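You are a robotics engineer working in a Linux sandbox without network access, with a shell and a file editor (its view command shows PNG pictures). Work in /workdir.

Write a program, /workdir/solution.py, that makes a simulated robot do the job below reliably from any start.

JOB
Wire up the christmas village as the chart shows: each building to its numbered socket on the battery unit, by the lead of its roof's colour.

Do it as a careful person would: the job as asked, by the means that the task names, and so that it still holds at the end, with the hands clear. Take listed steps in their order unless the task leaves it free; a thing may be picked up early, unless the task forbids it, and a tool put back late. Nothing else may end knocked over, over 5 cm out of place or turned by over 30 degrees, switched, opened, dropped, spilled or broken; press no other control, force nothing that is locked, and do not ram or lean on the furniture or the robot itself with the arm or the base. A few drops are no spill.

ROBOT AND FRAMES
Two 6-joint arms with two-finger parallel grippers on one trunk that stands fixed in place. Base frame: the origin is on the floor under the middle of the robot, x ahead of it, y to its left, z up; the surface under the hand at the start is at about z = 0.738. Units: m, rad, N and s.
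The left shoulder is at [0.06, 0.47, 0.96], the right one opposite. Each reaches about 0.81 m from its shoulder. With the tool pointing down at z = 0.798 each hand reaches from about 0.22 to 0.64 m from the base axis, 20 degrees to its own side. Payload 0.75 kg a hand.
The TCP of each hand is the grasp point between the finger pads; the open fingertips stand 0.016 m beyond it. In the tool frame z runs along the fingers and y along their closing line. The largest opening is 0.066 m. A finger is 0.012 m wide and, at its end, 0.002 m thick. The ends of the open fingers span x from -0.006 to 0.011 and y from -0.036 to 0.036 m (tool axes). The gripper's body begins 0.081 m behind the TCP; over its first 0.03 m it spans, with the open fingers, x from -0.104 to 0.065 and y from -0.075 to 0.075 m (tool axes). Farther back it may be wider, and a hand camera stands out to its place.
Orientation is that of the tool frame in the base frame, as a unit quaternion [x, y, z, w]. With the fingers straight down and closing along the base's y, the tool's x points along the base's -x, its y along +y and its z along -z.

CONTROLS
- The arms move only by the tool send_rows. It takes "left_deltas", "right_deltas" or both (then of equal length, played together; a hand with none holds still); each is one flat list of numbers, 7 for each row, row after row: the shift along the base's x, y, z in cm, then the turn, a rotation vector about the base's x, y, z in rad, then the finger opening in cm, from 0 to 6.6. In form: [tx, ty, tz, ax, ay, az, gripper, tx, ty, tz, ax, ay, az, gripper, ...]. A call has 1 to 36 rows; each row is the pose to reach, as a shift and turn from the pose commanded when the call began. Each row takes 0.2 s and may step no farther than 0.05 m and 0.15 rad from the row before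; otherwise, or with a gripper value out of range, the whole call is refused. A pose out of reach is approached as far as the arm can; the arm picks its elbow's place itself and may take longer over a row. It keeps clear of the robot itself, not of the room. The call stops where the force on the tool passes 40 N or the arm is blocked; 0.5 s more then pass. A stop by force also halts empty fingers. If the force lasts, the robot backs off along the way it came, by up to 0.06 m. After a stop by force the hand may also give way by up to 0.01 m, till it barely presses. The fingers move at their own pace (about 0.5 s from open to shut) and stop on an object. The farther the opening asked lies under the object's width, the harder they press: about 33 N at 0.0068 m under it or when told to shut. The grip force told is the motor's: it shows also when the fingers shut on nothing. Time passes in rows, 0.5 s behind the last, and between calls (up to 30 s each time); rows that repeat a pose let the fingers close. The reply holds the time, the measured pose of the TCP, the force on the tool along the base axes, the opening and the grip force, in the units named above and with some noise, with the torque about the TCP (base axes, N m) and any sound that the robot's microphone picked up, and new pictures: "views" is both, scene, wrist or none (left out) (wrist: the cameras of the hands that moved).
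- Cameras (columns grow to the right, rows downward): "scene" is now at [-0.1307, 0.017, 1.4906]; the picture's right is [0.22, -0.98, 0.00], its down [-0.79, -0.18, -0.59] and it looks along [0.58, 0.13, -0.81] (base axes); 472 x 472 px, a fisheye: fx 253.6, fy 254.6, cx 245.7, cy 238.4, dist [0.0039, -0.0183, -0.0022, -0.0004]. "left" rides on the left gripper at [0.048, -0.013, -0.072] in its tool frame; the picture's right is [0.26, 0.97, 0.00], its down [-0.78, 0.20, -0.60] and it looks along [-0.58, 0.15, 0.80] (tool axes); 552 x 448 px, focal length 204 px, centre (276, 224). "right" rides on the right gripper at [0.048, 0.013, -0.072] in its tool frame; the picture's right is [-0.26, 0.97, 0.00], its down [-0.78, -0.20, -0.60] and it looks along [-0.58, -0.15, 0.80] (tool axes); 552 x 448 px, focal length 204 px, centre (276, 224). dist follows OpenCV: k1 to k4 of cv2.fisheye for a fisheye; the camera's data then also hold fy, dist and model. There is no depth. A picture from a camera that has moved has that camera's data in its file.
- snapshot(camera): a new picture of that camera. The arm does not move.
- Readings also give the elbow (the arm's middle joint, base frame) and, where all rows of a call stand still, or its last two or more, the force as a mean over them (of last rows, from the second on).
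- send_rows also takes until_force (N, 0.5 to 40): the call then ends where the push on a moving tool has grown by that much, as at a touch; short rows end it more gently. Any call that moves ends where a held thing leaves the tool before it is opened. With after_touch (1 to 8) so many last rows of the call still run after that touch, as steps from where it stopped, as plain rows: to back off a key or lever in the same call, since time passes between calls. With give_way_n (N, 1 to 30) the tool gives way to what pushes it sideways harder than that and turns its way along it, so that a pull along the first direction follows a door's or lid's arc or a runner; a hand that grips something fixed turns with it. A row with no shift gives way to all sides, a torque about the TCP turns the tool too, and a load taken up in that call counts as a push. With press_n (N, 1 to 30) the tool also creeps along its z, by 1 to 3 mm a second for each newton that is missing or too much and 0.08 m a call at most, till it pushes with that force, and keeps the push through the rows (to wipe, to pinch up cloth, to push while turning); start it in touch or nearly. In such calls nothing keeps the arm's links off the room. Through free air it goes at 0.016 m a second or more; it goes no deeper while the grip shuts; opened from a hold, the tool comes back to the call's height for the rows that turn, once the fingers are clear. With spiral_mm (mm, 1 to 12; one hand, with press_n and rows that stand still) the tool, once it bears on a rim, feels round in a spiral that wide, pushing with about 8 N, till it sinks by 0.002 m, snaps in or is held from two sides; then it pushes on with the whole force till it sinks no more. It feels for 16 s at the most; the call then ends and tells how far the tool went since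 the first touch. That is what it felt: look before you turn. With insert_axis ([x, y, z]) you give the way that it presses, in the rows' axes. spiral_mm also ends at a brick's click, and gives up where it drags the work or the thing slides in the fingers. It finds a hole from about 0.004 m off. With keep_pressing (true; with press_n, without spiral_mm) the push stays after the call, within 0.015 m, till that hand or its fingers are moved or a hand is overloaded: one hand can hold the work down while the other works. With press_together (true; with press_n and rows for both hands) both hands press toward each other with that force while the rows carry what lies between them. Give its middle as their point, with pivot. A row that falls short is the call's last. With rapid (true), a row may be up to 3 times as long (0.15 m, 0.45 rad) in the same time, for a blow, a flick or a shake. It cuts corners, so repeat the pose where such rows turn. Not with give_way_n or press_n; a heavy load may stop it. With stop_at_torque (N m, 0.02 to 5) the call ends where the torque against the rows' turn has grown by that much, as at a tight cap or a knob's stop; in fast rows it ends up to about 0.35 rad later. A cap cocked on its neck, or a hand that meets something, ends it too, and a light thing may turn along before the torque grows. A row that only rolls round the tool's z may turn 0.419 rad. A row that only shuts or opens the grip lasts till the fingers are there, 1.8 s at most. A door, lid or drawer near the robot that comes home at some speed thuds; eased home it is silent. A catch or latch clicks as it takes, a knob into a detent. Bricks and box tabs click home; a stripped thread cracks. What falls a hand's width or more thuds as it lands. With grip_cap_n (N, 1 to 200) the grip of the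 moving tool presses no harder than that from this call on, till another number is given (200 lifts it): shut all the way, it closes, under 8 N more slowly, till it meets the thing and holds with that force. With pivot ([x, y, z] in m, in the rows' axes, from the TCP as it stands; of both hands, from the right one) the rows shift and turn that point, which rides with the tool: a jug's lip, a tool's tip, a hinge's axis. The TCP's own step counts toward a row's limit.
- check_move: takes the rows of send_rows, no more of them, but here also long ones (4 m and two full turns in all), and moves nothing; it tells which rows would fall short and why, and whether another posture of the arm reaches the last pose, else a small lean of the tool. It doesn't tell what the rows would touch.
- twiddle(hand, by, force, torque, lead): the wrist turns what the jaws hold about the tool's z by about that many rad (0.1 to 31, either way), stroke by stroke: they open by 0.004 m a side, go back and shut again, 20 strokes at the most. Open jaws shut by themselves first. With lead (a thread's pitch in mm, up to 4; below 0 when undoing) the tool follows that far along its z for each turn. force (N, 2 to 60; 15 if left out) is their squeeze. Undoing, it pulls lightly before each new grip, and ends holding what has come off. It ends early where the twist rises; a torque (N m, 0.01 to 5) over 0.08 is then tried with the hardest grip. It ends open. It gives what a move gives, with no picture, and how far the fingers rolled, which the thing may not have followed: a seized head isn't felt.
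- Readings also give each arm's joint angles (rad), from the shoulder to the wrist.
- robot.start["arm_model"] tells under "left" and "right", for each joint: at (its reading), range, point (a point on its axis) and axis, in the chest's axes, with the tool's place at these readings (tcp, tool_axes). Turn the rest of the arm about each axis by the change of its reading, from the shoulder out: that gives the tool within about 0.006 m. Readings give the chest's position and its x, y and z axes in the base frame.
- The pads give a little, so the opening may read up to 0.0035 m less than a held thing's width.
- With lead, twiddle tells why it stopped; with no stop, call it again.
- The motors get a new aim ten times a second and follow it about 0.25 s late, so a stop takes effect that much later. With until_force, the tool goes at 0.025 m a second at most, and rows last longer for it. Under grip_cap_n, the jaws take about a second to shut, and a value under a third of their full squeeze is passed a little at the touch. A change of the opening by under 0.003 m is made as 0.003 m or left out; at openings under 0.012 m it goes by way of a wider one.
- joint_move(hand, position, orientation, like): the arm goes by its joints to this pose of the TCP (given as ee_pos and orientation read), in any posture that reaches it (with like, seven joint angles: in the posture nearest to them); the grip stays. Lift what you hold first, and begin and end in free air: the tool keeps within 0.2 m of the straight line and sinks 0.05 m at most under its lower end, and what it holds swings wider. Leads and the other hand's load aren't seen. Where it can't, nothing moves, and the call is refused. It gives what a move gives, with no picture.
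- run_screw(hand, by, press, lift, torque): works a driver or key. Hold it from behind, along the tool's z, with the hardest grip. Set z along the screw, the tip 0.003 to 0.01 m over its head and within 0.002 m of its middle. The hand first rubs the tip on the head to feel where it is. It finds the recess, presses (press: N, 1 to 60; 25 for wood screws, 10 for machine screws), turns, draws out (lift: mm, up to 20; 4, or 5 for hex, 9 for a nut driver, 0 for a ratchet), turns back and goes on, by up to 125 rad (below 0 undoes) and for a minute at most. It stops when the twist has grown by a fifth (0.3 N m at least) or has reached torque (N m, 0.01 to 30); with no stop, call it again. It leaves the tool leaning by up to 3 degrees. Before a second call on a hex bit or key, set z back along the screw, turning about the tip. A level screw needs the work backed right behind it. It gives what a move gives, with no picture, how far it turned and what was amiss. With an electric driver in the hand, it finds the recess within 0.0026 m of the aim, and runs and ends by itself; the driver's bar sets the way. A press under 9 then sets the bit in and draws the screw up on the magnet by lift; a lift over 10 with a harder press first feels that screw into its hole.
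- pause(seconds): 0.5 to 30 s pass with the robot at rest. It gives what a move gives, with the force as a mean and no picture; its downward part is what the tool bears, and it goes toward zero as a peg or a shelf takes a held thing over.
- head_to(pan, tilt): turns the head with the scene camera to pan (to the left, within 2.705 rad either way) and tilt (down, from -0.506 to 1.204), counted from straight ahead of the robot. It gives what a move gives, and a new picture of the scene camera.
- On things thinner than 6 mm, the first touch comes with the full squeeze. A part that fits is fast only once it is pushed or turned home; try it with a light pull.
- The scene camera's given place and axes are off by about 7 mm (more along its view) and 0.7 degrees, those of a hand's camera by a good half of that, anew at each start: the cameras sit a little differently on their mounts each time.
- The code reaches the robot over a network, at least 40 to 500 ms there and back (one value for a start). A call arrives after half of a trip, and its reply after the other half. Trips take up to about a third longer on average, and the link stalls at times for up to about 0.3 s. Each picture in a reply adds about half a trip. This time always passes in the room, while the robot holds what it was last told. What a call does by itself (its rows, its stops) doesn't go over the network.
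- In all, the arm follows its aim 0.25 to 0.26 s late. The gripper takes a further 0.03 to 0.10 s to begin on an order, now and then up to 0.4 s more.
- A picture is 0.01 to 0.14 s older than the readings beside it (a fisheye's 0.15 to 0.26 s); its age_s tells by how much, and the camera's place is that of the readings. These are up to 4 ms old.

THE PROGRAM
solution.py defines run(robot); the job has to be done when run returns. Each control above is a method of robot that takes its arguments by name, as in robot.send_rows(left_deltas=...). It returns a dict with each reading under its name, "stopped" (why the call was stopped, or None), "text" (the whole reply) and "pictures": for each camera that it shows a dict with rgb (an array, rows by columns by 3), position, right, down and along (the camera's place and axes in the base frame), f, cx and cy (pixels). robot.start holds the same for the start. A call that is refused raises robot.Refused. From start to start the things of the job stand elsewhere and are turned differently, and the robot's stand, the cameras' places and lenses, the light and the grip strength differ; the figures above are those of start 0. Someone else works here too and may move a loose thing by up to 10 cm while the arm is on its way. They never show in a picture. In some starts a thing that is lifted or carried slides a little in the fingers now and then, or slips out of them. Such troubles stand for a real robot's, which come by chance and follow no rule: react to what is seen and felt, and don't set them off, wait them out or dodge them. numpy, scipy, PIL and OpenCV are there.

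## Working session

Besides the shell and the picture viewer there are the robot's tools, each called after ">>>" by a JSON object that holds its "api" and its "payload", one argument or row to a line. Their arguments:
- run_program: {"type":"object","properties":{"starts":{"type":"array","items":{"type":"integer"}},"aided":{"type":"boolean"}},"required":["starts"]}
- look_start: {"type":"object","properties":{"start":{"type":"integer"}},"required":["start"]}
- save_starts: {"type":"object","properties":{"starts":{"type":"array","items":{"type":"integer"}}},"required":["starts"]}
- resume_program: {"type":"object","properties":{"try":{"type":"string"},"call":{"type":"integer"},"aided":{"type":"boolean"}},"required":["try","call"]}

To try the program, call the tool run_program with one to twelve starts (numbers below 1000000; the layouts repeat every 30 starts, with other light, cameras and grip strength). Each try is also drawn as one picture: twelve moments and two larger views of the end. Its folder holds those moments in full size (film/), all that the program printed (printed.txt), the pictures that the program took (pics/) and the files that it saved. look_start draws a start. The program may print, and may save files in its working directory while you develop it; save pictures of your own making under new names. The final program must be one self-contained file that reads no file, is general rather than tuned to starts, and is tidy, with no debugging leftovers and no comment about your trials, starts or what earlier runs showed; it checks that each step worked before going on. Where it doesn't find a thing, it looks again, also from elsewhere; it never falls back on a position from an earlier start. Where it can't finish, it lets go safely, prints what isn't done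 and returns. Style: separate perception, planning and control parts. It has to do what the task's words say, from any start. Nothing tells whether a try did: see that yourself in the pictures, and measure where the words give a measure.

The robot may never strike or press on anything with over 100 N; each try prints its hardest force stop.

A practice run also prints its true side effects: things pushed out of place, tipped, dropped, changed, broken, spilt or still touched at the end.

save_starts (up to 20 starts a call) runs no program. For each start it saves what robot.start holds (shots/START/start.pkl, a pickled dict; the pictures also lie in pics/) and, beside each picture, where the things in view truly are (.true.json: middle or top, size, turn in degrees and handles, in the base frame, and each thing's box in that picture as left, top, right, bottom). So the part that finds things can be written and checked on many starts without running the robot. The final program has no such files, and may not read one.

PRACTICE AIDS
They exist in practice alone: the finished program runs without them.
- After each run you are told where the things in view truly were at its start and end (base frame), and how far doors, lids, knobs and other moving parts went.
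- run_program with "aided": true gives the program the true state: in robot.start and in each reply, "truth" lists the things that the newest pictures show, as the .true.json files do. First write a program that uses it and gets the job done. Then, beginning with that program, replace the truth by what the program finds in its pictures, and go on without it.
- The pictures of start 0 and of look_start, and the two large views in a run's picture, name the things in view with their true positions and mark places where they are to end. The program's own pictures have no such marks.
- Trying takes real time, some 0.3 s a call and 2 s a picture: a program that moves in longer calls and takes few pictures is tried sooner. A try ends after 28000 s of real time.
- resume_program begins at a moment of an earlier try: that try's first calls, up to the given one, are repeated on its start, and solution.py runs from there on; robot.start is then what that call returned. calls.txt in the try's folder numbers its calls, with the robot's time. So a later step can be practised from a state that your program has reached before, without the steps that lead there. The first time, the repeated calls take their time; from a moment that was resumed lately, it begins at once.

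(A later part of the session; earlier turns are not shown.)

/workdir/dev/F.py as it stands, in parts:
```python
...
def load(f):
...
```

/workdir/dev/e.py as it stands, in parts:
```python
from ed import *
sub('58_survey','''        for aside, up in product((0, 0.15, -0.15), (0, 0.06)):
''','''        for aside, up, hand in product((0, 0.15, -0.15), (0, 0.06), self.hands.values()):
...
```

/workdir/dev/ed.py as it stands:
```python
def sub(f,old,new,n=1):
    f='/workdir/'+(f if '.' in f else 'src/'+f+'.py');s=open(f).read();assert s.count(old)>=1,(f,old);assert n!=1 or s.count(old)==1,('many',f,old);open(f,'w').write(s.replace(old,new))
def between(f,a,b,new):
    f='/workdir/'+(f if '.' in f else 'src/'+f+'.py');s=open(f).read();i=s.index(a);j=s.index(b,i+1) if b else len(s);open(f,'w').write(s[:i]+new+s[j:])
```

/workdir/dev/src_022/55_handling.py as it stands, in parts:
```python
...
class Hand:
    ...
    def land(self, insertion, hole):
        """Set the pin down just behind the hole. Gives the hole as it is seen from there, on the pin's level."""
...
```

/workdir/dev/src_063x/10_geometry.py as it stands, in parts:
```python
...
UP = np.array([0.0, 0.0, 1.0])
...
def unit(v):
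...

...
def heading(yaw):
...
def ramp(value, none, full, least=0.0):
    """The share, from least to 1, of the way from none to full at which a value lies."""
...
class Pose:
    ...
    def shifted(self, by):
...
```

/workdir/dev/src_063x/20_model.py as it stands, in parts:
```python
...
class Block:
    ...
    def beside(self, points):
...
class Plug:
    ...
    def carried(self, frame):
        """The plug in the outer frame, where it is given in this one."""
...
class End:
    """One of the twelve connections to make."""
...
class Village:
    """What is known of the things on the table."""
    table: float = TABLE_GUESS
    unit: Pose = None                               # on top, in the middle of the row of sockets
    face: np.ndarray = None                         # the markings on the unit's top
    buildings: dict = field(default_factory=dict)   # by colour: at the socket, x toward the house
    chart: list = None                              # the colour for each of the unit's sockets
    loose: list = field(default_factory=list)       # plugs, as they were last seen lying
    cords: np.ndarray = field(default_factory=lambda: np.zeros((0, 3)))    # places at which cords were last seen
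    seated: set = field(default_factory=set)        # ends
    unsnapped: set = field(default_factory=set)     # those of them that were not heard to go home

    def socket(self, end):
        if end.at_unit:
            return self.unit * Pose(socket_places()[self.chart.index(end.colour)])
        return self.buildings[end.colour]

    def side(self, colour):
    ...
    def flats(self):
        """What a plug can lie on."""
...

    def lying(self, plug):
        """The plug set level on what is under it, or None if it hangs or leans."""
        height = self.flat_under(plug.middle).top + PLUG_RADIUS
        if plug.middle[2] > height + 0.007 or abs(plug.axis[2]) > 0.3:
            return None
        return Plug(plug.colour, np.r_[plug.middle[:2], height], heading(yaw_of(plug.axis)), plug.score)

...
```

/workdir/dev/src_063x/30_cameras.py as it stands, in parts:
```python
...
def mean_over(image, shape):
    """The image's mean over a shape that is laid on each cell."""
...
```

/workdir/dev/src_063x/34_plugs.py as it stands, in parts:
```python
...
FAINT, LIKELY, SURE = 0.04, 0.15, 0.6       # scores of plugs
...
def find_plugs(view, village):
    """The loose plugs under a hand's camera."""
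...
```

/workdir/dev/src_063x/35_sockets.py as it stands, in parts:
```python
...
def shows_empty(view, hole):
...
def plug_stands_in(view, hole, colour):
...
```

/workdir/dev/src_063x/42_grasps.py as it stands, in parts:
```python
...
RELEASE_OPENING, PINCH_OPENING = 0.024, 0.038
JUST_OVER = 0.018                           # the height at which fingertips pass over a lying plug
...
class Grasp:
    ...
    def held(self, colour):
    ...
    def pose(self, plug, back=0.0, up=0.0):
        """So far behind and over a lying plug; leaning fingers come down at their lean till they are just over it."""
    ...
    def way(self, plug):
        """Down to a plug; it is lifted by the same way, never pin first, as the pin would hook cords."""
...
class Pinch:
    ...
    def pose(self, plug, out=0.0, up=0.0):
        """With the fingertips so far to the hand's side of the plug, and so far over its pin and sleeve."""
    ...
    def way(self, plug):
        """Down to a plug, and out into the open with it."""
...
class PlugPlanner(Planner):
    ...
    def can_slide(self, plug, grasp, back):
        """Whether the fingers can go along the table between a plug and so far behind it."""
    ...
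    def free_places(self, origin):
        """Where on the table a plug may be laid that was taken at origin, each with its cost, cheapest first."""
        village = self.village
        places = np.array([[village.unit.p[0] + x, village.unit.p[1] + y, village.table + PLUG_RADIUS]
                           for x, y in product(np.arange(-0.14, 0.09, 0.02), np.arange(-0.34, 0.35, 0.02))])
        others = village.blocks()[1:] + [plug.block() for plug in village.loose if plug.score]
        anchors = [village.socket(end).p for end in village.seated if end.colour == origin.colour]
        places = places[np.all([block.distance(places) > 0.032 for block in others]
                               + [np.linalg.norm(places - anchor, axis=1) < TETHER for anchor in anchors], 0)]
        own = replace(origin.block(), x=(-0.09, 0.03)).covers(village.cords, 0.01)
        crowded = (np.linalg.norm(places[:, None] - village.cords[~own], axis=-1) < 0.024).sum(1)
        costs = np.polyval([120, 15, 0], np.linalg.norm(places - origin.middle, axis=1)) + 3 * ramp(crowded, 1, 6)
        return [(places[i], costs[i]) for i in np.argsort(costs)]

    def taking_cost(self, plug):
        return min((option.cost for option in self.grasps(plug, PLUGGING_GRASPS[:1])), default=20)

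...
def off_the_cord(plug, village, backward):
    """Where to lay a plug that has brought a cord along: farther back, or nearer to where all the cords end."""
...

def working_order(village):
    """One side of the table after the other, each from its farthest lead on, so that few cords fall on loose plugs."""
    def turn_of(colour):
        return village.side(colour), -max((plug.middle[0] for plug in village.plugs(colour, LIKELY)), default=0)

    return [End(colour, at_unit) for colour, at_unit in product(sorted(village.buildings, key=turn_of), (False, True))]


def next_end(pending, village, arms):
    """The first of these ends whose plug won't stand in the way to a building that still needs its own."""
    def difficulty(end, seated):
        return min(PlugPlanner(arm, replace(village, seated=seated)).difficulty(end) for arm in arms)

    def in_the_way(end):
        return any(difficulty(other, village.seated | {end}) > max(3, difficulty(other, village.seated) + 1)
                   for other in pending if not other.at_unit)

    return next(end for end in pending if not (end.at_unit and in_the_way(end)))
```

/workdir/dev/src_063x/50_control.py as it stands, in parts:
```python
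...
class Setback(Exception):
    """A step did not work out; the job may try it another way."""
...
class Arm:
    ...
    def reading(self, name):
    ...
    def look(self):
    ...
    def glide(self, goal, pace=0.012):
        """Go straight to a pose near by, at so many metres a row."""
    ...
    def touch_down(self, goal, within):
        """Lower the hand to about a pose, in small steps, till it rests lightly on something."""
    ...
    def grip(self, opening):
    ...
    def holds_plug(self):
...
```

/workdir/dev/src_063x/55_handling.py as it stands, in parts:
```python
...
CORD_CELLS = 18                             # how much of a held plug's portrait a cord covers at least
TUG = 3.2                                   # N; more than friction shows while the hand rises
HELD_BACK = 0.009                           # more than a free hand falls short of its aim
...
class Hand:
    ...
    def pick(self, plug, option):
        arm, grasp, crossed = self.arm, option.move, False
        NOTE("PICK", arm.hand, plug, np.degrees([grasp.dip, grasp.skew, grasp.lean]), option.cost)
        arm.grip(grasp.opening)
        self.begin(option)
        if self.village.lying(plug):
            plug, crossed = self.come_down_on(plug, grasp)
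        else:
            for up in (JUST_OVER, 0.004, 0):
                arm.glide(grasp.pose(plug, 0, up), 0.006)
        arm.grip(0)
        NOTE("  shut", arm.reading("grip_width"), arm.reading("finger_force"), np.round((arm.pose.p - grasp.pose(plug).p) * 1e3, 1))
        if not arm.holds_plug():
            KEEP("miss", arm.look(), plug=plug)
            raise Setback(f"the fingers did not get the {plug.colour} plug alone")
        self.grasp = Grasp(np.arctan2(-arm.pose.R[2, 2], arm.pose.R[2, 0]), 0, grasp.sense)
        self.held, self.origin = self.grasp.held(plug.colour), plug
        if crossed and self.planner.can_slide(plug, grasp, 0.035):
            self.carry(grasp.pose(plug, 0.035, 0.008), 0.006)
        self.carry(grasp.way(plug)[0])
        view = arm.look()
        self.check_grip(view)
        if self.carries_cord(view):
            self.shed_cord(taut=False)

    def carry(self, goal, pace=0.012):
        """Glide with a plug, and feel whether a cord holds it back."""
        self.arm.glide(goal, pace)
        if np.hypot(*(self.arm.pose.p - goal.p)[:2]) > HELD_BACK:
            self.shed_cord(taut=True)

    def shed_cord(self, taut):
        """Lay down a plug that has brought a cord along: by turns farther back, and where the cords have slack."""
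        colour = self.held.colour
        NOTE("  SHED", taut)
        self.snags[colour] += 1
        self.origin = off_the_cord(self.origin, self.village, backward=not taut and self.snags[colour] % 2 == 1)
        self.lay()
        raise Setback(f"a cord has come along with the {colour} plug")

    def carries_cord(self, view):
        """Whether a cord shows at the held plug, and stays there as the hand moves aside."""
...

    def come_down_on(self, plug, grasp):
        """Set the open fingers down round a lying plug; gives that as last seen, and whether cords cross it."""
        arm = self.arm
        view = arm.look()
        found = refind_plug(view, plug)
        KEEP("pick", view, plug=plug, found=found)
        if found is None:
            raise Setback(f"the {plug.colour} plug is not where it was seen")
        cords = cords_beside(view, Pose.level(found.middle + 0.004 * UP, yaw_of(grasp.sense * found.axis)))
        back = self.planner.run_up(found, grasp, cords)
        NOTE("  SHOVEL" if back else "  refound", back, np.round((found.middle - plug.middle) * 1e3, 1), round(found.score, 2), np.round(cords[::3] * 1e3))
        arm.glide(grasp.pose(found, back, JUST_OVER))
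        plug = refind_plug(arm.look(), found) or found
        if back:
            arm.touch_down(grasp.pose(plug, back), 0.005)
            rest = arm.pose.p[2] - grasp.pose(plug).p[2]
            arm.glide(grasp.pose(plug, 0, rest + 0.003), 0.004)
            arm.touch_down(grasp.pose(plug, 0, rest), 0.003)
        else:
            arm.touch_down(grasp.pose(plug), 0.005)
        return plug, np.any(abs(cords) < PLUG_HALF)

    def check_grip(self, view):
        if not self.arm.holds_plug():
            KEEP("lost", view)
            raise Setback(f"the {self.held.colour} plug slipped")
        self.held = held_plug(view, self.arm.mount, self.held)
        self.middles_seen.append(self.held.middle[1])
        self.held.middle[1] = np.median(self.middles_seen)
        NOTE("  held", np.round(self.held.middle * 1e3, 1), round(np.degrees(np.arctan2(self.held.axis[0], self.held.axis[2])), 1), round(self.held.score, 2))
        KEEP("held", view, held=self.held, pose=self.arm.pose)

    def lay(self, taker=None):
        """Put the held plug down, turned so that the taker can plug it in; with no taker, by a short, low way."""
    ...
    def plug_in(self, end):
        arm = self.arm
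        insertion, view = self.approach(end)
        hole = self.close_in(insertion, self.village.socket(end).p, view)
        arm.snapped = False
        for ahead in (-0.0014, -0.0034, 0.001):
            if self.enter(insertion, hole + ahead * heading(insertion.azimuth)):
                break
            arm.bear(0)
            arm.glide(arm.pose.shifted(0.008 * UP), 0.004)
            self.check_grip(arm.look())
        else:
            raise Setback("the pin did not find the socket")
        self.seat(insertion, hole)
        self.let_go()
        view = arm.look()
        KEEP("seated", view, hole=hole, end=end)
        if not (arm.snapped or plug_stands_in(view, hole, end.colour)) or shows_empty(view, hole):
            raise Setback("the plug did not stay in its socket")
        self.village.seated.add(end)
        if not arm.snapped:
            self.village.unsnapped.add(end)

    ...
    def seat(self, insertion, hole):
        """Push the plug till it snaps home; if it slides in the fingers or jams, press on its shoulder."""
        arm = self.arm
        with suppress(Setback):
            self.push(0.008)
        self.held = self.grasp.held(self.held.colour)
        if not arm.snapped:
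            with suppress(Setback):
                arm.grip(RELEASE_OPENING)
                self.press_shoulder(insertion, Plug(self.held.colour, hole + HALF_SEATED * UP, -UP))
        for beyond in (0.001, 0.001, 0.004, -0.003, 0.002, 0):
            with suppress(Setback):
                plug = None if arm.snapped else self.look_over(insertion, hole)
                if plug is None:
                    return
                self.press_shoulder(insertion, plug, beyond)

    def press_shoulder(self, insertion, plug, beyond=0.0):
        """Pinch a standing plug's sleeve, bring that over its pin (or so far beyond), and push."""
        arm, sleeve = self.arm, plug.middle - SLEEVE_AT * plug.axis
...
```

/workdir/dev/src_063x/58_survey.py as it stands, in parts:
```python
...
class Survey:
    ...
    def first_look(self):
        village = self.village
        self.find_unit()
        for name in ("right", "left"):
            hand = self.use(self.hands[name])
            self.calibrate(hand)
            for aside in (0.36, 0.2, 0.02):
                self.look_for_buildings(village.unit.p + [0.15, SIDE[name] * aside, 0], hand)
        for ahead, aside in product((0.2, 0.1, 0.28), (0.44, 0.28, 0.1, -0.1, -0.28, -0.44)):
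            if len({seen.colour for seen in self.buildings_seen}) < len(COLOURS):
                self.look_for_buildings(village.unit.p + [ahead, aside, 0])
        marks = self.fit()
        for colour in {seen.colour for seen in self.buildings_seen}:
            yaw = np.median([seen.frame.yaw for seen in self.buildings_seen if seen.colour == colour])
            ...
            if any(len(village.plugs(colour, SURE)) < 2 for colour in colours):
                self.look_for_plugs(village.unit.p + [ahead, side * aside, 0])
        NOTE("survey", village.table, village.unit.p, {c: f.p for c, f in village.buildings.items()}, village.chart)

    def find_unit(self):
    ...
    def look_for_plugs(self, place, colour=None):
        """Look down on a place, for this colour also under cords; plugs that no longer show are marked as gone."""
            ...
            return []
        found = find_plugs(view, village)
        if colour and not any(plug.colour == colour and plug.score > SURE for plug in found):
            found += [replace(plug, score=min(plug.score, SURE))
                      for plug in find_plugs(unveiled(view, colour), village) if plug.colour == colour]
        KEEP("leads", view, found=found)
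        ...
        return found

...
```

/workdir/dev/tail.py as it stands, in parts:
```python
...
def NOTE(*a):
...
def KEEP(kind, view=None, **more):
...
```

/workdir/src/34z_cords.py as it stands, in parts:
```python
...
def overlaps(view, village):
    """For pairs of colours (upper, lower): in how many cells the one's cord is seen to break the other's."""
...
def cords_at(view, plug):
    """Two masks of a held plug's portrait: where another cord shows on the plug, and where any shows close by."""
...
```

View /workdir/dev/v/a.png

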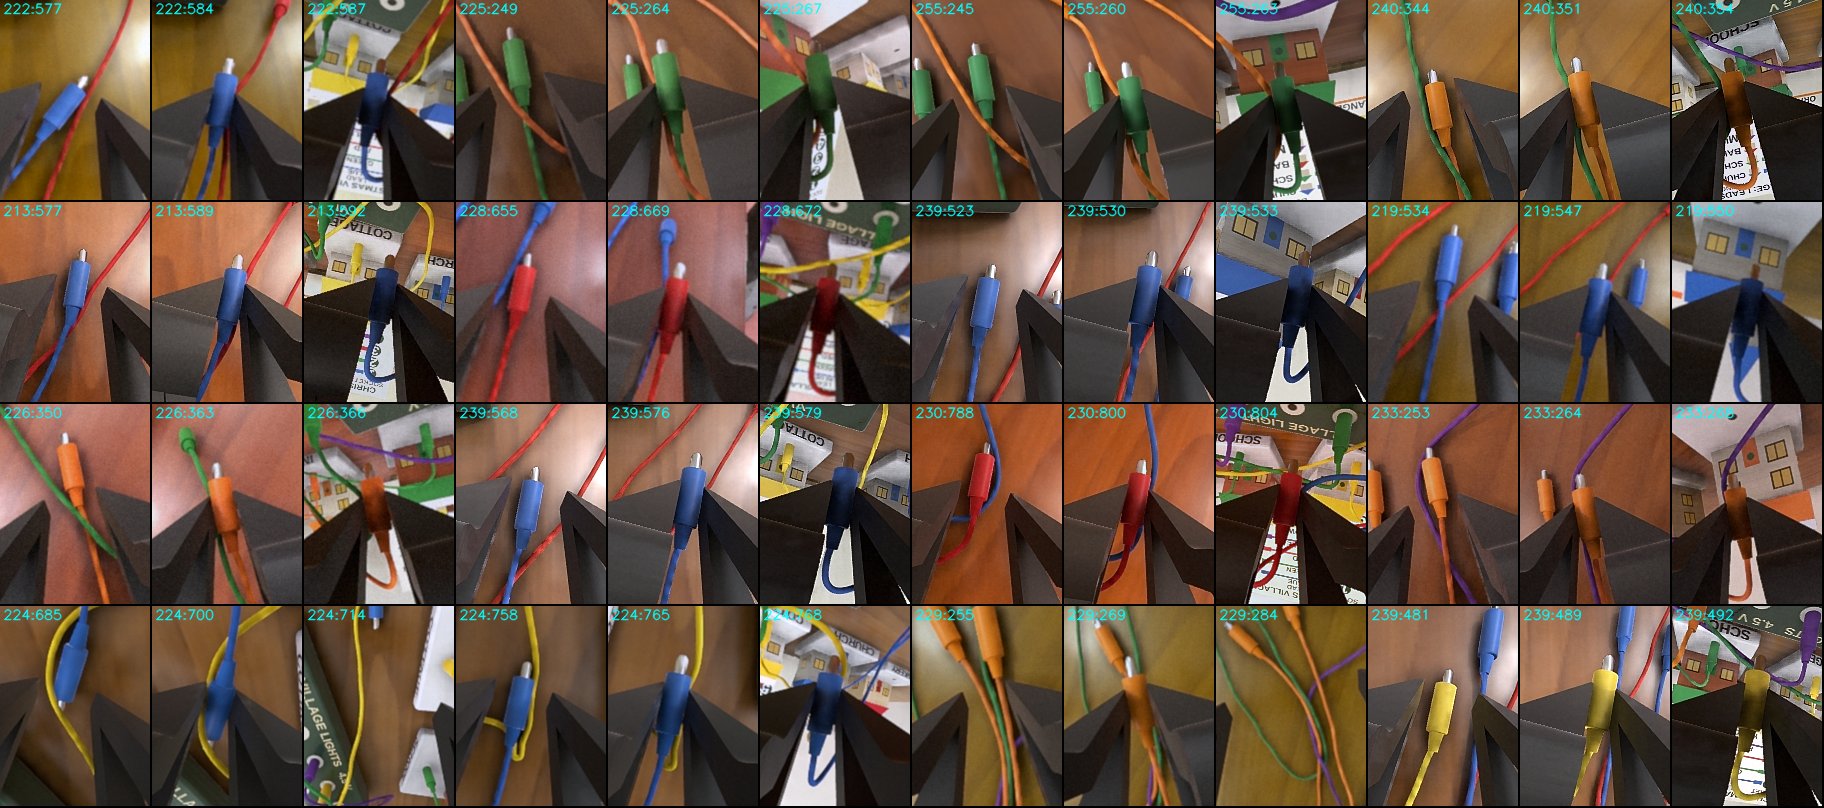

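```bash
cd /workdir/dev; python - <<'E'
from ed import *
# --- carried cords
sub('55_handling','''        self.held, self.origin = self.grasp.held(plug.colour), plug
        if crossed and self.planner.can_slide(plug, grasp, 0.035):
            self.carry(grasp.pose(plug, 0.035, 0.008), 0.006)
        self.carry(grasp.way(plug)[0])
        view = arm.look()
        self.check_grip(view)
        if self.carries_cord(view):
            self.shed_cord(taut=False)
''','''        self.held, self.origin, gripping = self.grasp.held(plug.colour), plug, arm.pose
        self.lift(plug, grasp, crossed)
        view = arm.look()
        self.check_grip(view)
        on_top, pinched = self.carried_cords(view)
        if on_top:
            self.shed_cord(off_the_cord(plug, self.village, backward=self.snags[plug.colour] % 2 == 0))
        if pinched and self.village.lying(plug) and self.snags[plug.colour] < MOST_SNAGS:
            self.grip_higher(gripping)
            self.lift(plug, grasp, crossed=True)
            KEEP("regrip", arm.look(), held=self.held, pose=arm.pose)
            self.shed_cord(self.planner.off_to_the_side(plug))

    def lift(self, plug, grasp, crossed):
        """Raise the plug that has just been gripped; from under a cord it is first drawn back."""
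        if crossed and self.planner.can_slide(plug, grasp, 0.035):
            self.carry(grasp.pose(plug, 0.035, 0.008), 0.006)
        self.carry(grasp.way(plug)[0])

    def grip_higher(self, gripping):
        """Put the plug back and take it with the very fingertips, which pass over a cord that lies beside it."""
        arm = self.arm
        for up in (JUST_OVER, OVER_CORD, OVER_CORD):
            arm.glide(gripping.shifted(up * UP), 0.006)
        arm.grip(RELEASE_OPENING)
        KEEP("regrip", arm.look(), held=self.held, pose=arm.pose)
        arm.grip(0)
        NOTE("  REGRIP", arm.reading("grip_width"), np.round((arm.pose.p - gripping.p) * 1e3, 1))
        if not arm.holds_plug():
            raise Setback(f"the {self.held.colour} plug slipped")
''')
sub('55_handling','''            self.shed_cord(taut=True)
''','''            self.shed_cord(off_the_cord(self.origin, self.village, backward=False))
''')
between('55_handling','    def shed_cord','    def come_down_on','''    def shed_cord(self, elsewhere):
        """Lay a plug that has brought a cord along about where this one lies, to take it anew."""
        NOTE("  SHED", elsewhere)
        self.snags[elsewhere.colour] += 1
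        self.origin = elsewhere
        self.lay()
        raise Setback(f"a cord has come along with the {elsewhere.colour} plug")

    def carried_cords(self, view):
        """Whether a cord shows on the held plug, and whether one shows close by it, while the hand goes to and fro."""
        arm = self.arm
        suspects, (_, across, along) = cords_at(view, self.held.carried(arm.pose)), arm.pose.R.T
        for aside in (-0.015, 0.015):
            if suspects.sum((1, 2)).max() > CORD_CELLS:
                NOTE("  SUSPECT", suspects.sum((1, 2)))
                arm.glide(arm.pose.shifted(aside * np.sign(across[0]) * across - 0.015 * along))
                suspects = cords_at(arm.look(), self.held.carried(arm.pose)) & [
                    mean_over(suspect, np.ones((size, size))) > 0.1 for suspect, size in zip(suspects, (3, 7))]
                KEEP("suspect", arm.look(), held=self.held, pose=arm.pose)
                NOTE("  then", suspects.sum((1, 2)))
        return suspects.sum((1, 2)) > CORD_CELLS

''')
sub('55_handling','''TUG = 3.2 ''','''OVER_CORD = 0.0035                          # the height at which fingertips pass over a lying cord
MOST_SNAGS = 3                              # after so many tries to get rid of it, a slack cord may come along
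TUG = 3.2 ''')
sub('42_grasps','''    def taking_cost(self''','''    def off_to_the_side(self, plug):
        """Where to lay a plug that lies along a cord: a little back, on the side where there is more room."""
        shifts = [aside * np.cross(UP, plug.axis) - 0.025 * plug.axis for aside in (0.04, -0.04)]
        return min((replace(plug, middle=plug.middle + shift) for shift in shifts),
                   key=lambda moved: min((cost for _, cost in self.free_places(moved)), default=np.inf))

    def taking_cost(self''')
# --- lay clear of cords
sub('42_grasps','''        crowded = (np.linalg.norm(places[:, None] - village.cords[~own], axis=-1) < 0.024).sum(1)
        costs = np.polyval([120, 15, 0], np.linalg.norm(places - origin.middle, axis=1)) + 3 * ramp(crowded, 1, 6)
''','''        gaps = np.linalg.norm(places[:, None] - village.cords[~own], axis=-1)
        costs = (np.polyval([120, 15, 0], np.linalg.norm(places - origin.middle, axis=1))
                 + 2.5 * sum(ramp((gaps < gap).sum(1), 1, 6) for gap in (0.016, 0.024)))
''')
# --- finger on a wall
sub('55_handling','''            arm.touch_down(grasp.pose(plug), 0.005)
        return plug, np.any''','''            self.land(grasp.pose(plug), self.village.off_the_wall(plug))
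        return plug, np.any''')
sub('55_handling','''    def check_grip(self''','''    def land(self, pose, outward):
        """Set the fingers down; if one comes to rest on top of a wall, try again farther out."""
        arm = self.arm
        arm.touch_down(pose, 0.005)
        for out in (0.0025, 0.005, 0.0075):
            if outward.any() and arm.pose.p[2] - pose.p[2] > 0.007:
                NOTE("  ON WALL", np.round((arm.pose.p - pose.p) * 1e3, 1))
                arm.glide(pose.shifted(out * outward + JUST_OVER * UP), 0.004)
                arm.touch_down(pose.shifted(out * outward), 0.005)

    def check_grip(self''')
sub('20_model','''    def lying(self''','''    def off_the_wall(self, plug):
        """The level direction away from a base or the unit that a plug lies close by; zero if there is none."""
        around = np.array([heading(yaw) for yaw in np.radians(range(0, 360, 10))])
        return sum((around[flat.beside(plug.middle + 0.002 * around).max(-1).argmax()] for flat in self.flats()
                    if flat.top > plug.middle[2] and flat.covers(plug.middle, 0.025)), np.zeros(3))

    def lying(self''')
# --- toppled plug
sub('55_handling','''        self.seat(insertion, hole)
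''','''        upright = self.seat(insertion, hole)
''')
sub('55_handling','''        if not (arm.snapped or plug_stands_in(view, hole, end.colour)) or shows_empty(view, hole):''','''        if not (arm.snapped or upright) or shows_empty(view, hole):''')
sub('55_handling','''        """Push the plug till it snaps home; if it slides in the fingers or jams, press on its shoulder."""
        arm = self.arm
''','''        """Push the plug till it snaps home, if need be on its shoulder; else tells whether it stands upright."""
        arm, plug = self.arm, None
''')
sub('55_handling','''                    return
                self.press_shoulder(insertion, plug, beyond)
''','''                    break
                self.press_shoulder(insertion, plug, beyond)
        return bool(plug) and plug.score > 0.4 and np.hypot(*(plug.middle - hole)[:2]) < 0.005
''')
# --- order
sub('20_model','''    seated: set =''','''    overlaps: Counter = field(default_factory=Counter)                     # how clearly one lead lay on another
    seated: set =''')
sub('58_survey','''                self.look_for_plugs(village.unit.p + [ahead, side * aside, 0])
''','''                self.look_for_plugs(village.unit.p + [ahead, side * aside, 0])
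        NOTE("overlaps", +village.overlaps, [end.colour for end in working_order(village)[::2]])
''')
sub('58_survey','''        found = find_plugs(view, village)
        if colour and not any''','''        found = find_plugs(view, village)
        if not colour:
            village.overlaps += overlaps(view, village)
        elif not any''')
between('42_grasps','def working_order','def next_end','''def working_order(village):
    """One side of the table after the other, each from its farthest lead on, so that few cords fall on loose plugs.

    A lead that lies on another goes before it, unless its cord would then run across the other's plugs.
    """
    plugs = {colour: village.plugs(colour, LIKELY) for colour in village.buildings}
    reach = {colour: max((plug.middle[0] for plug in plugs[colour]), default=0) for colour in plugs}

    def harm(first, then):
        span = np.linspace(village.socket(End(first, False)).p, village.socket(End(first, True)).p)
        covers = any(np.hypot(*(span - plug.middle).T[:2]).min() < 0.07 for plug in plugs[then])
        lifts = village.overlaps[then, first] > 2 * village.overlaps[first, then] + 3
        return 3 * lifts + (reach[first] < reach[then]) * (1 + 9 * covers)

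    colours = []
    for side in (-1, 1):
        colours += min(permutations(colour for colour in plugs if village.side(colour) == side),
                       key=lambda order: sum(harm(*pair) for pair in combinations(order, 2)))
    return [End(colour, at_unit) for colour, at_unit in product(colours, (False, True))]


''')
E
grep -n "plug_stands_in" ../src/*.py; cat > t3.py <<'E'
from F import *
L={'red','blue','yellow'};LAY=pickle.load(open('lay.pkl','rb'))
print(str(LAY[0])[:700])
E
python t3.py
```

```text
../src/35_sockets.py:29:def plug_stands_in(view, hole, colour):
../src/58_survey.py:148:                    if shows_empty(view, hole) and not plug_stands_in(view, hole, other.colour):
{'run': '016_start0', 'plugs': {'red': [(array([0.29, 0.24, 0.74]), np.float64(4.39822971502571)), (array([0.32, 0.23, 0.74]), np.float64(4.39822971502571))], 'blue': [(array([0.29, 0.14, 0.74]), np.float64(4.6774823953448035)), (array([0.33, 0.14, 0.74]), np.float64(4.6774823953448035))], 'yellow': [(array([0.44, 0.24, 0.74]), np.float64(4.642575810304916)), (array([0.47, 0.24, 0.74]), np.float64(4.642575810304916))], 'green': [(array([ 0.25, -0.08,  0.74]), np.float64(1.9722220547535925)), (array([ 0.28, -0.06,  0.74]), np.float64(1.9722220547535925))], 'orange': [(array([ 0.34, -0.16,  0.74]), np.float64(1.3089969389957472)), (array([ 0.38, -0.17,  0.74]), np.float64(1.4835298641951802))]
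```

```bash
cd /workdir; ls; ls src; wc -l src/*; md5sum solution.py dev/final_063.py; cat dev/build.sh; ls dev | head -100
```

```text
dev
pics
runs
shots
solution.py
src
start0
00_header.py
10_geometry.py
20_model.py
30_cameras.py
32_unit.py
33_buildings.py
34_plugs.py
34z_cords.py
35_sockets.py
40_planning.py
42_grasps.py
50_control.py
55_handling.py
58_survey.py
60_job.py
    18 src/00_header.py
   162 src/10_geometry.py
   181 src/20_model.py
   209 src/30_cameras.py
   108 src/32_unit.py
    84 src/33_buildings.py
   184 src/34_plugs.py
    84 src/34z_cords.py
    65 src/35_sockets.py
   134 src/40_planning.py
   274 src/42_grasps.py
   173 src/50_control.py
   381 src/55_handling.py
   227 src/58_survey.py
   109 src/60_job.py
  2393 total
0b92499adf64bb929a0fb554e8c25d86  solution.py
0b92499adf64bb929a0fb554e8c25d86  dev/final_063.py
#!/bin/bash
# build.sh [final]
cd /workdir
python3 - "$@" <<'P'
import glob,sys,re
s="\n\n".join(open(f).read() for f in sorted(glob.glob('src/*.py')))
if 'final' in sys.argv:
    s="".join(l for l in s.splitlines(True) if not re.match(r'\s*(NOTE|KEEP)\(',l))
else: s+=open('dev/tail.py').read()
compile(s,'solution.py','exec');open('solution.py','w').write(s);print(len(s.splitlines()),'lines')
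P
F.py
S.py
T.png
__pycache__
aims.py
all.py
base.py
body.py
build.sh
cal4.pkl
calib.pkl
calib.py
calstudy.py
cam.py
cast.py
cast2.py
circ.txt
cramp.py
crop.py
e.py
e1.py
e2.py
ed.py
ends.py
ent.py
faces.pkl
faces.py
final_049.py
final_057.py
final_062.py
final_063.py
fit.py
hardset.py
kv.py
l017_0.pkl
l017_1.pkl
l017_2.pkl
l017_3.pkl
l019_0.pkl
l019_1.pkl
lab.py
lay.pkl
lay30.py
lint.py
mkdb.py
mklay.py
mkset.py
mont.py
mont2.py
moved.py
mv.py
note.py
over.py
over2.py
over3.py
over4.py
pic.py
plan.py
plugfit.py
pluglab.py
plugset.py
plugshow.py
plugtest.py
push.py
resume.py
seq.py
sheet.py
sheet2.py
src_022
src_057
src_062
src_063x
st.py
stands.py
start_scene.py
story.py
sum.py
t.py
t1.py
t2.py
t3.py
t4.py
t5.py
t6.py
t7.py
t8.py
t9.py
t_pinch.txt
tail.py
top.py
tr.py
trials.py
v
wall.py
wd.py
wd2.pkl
wd2.py
x1.py
x2.py
x3.py
```

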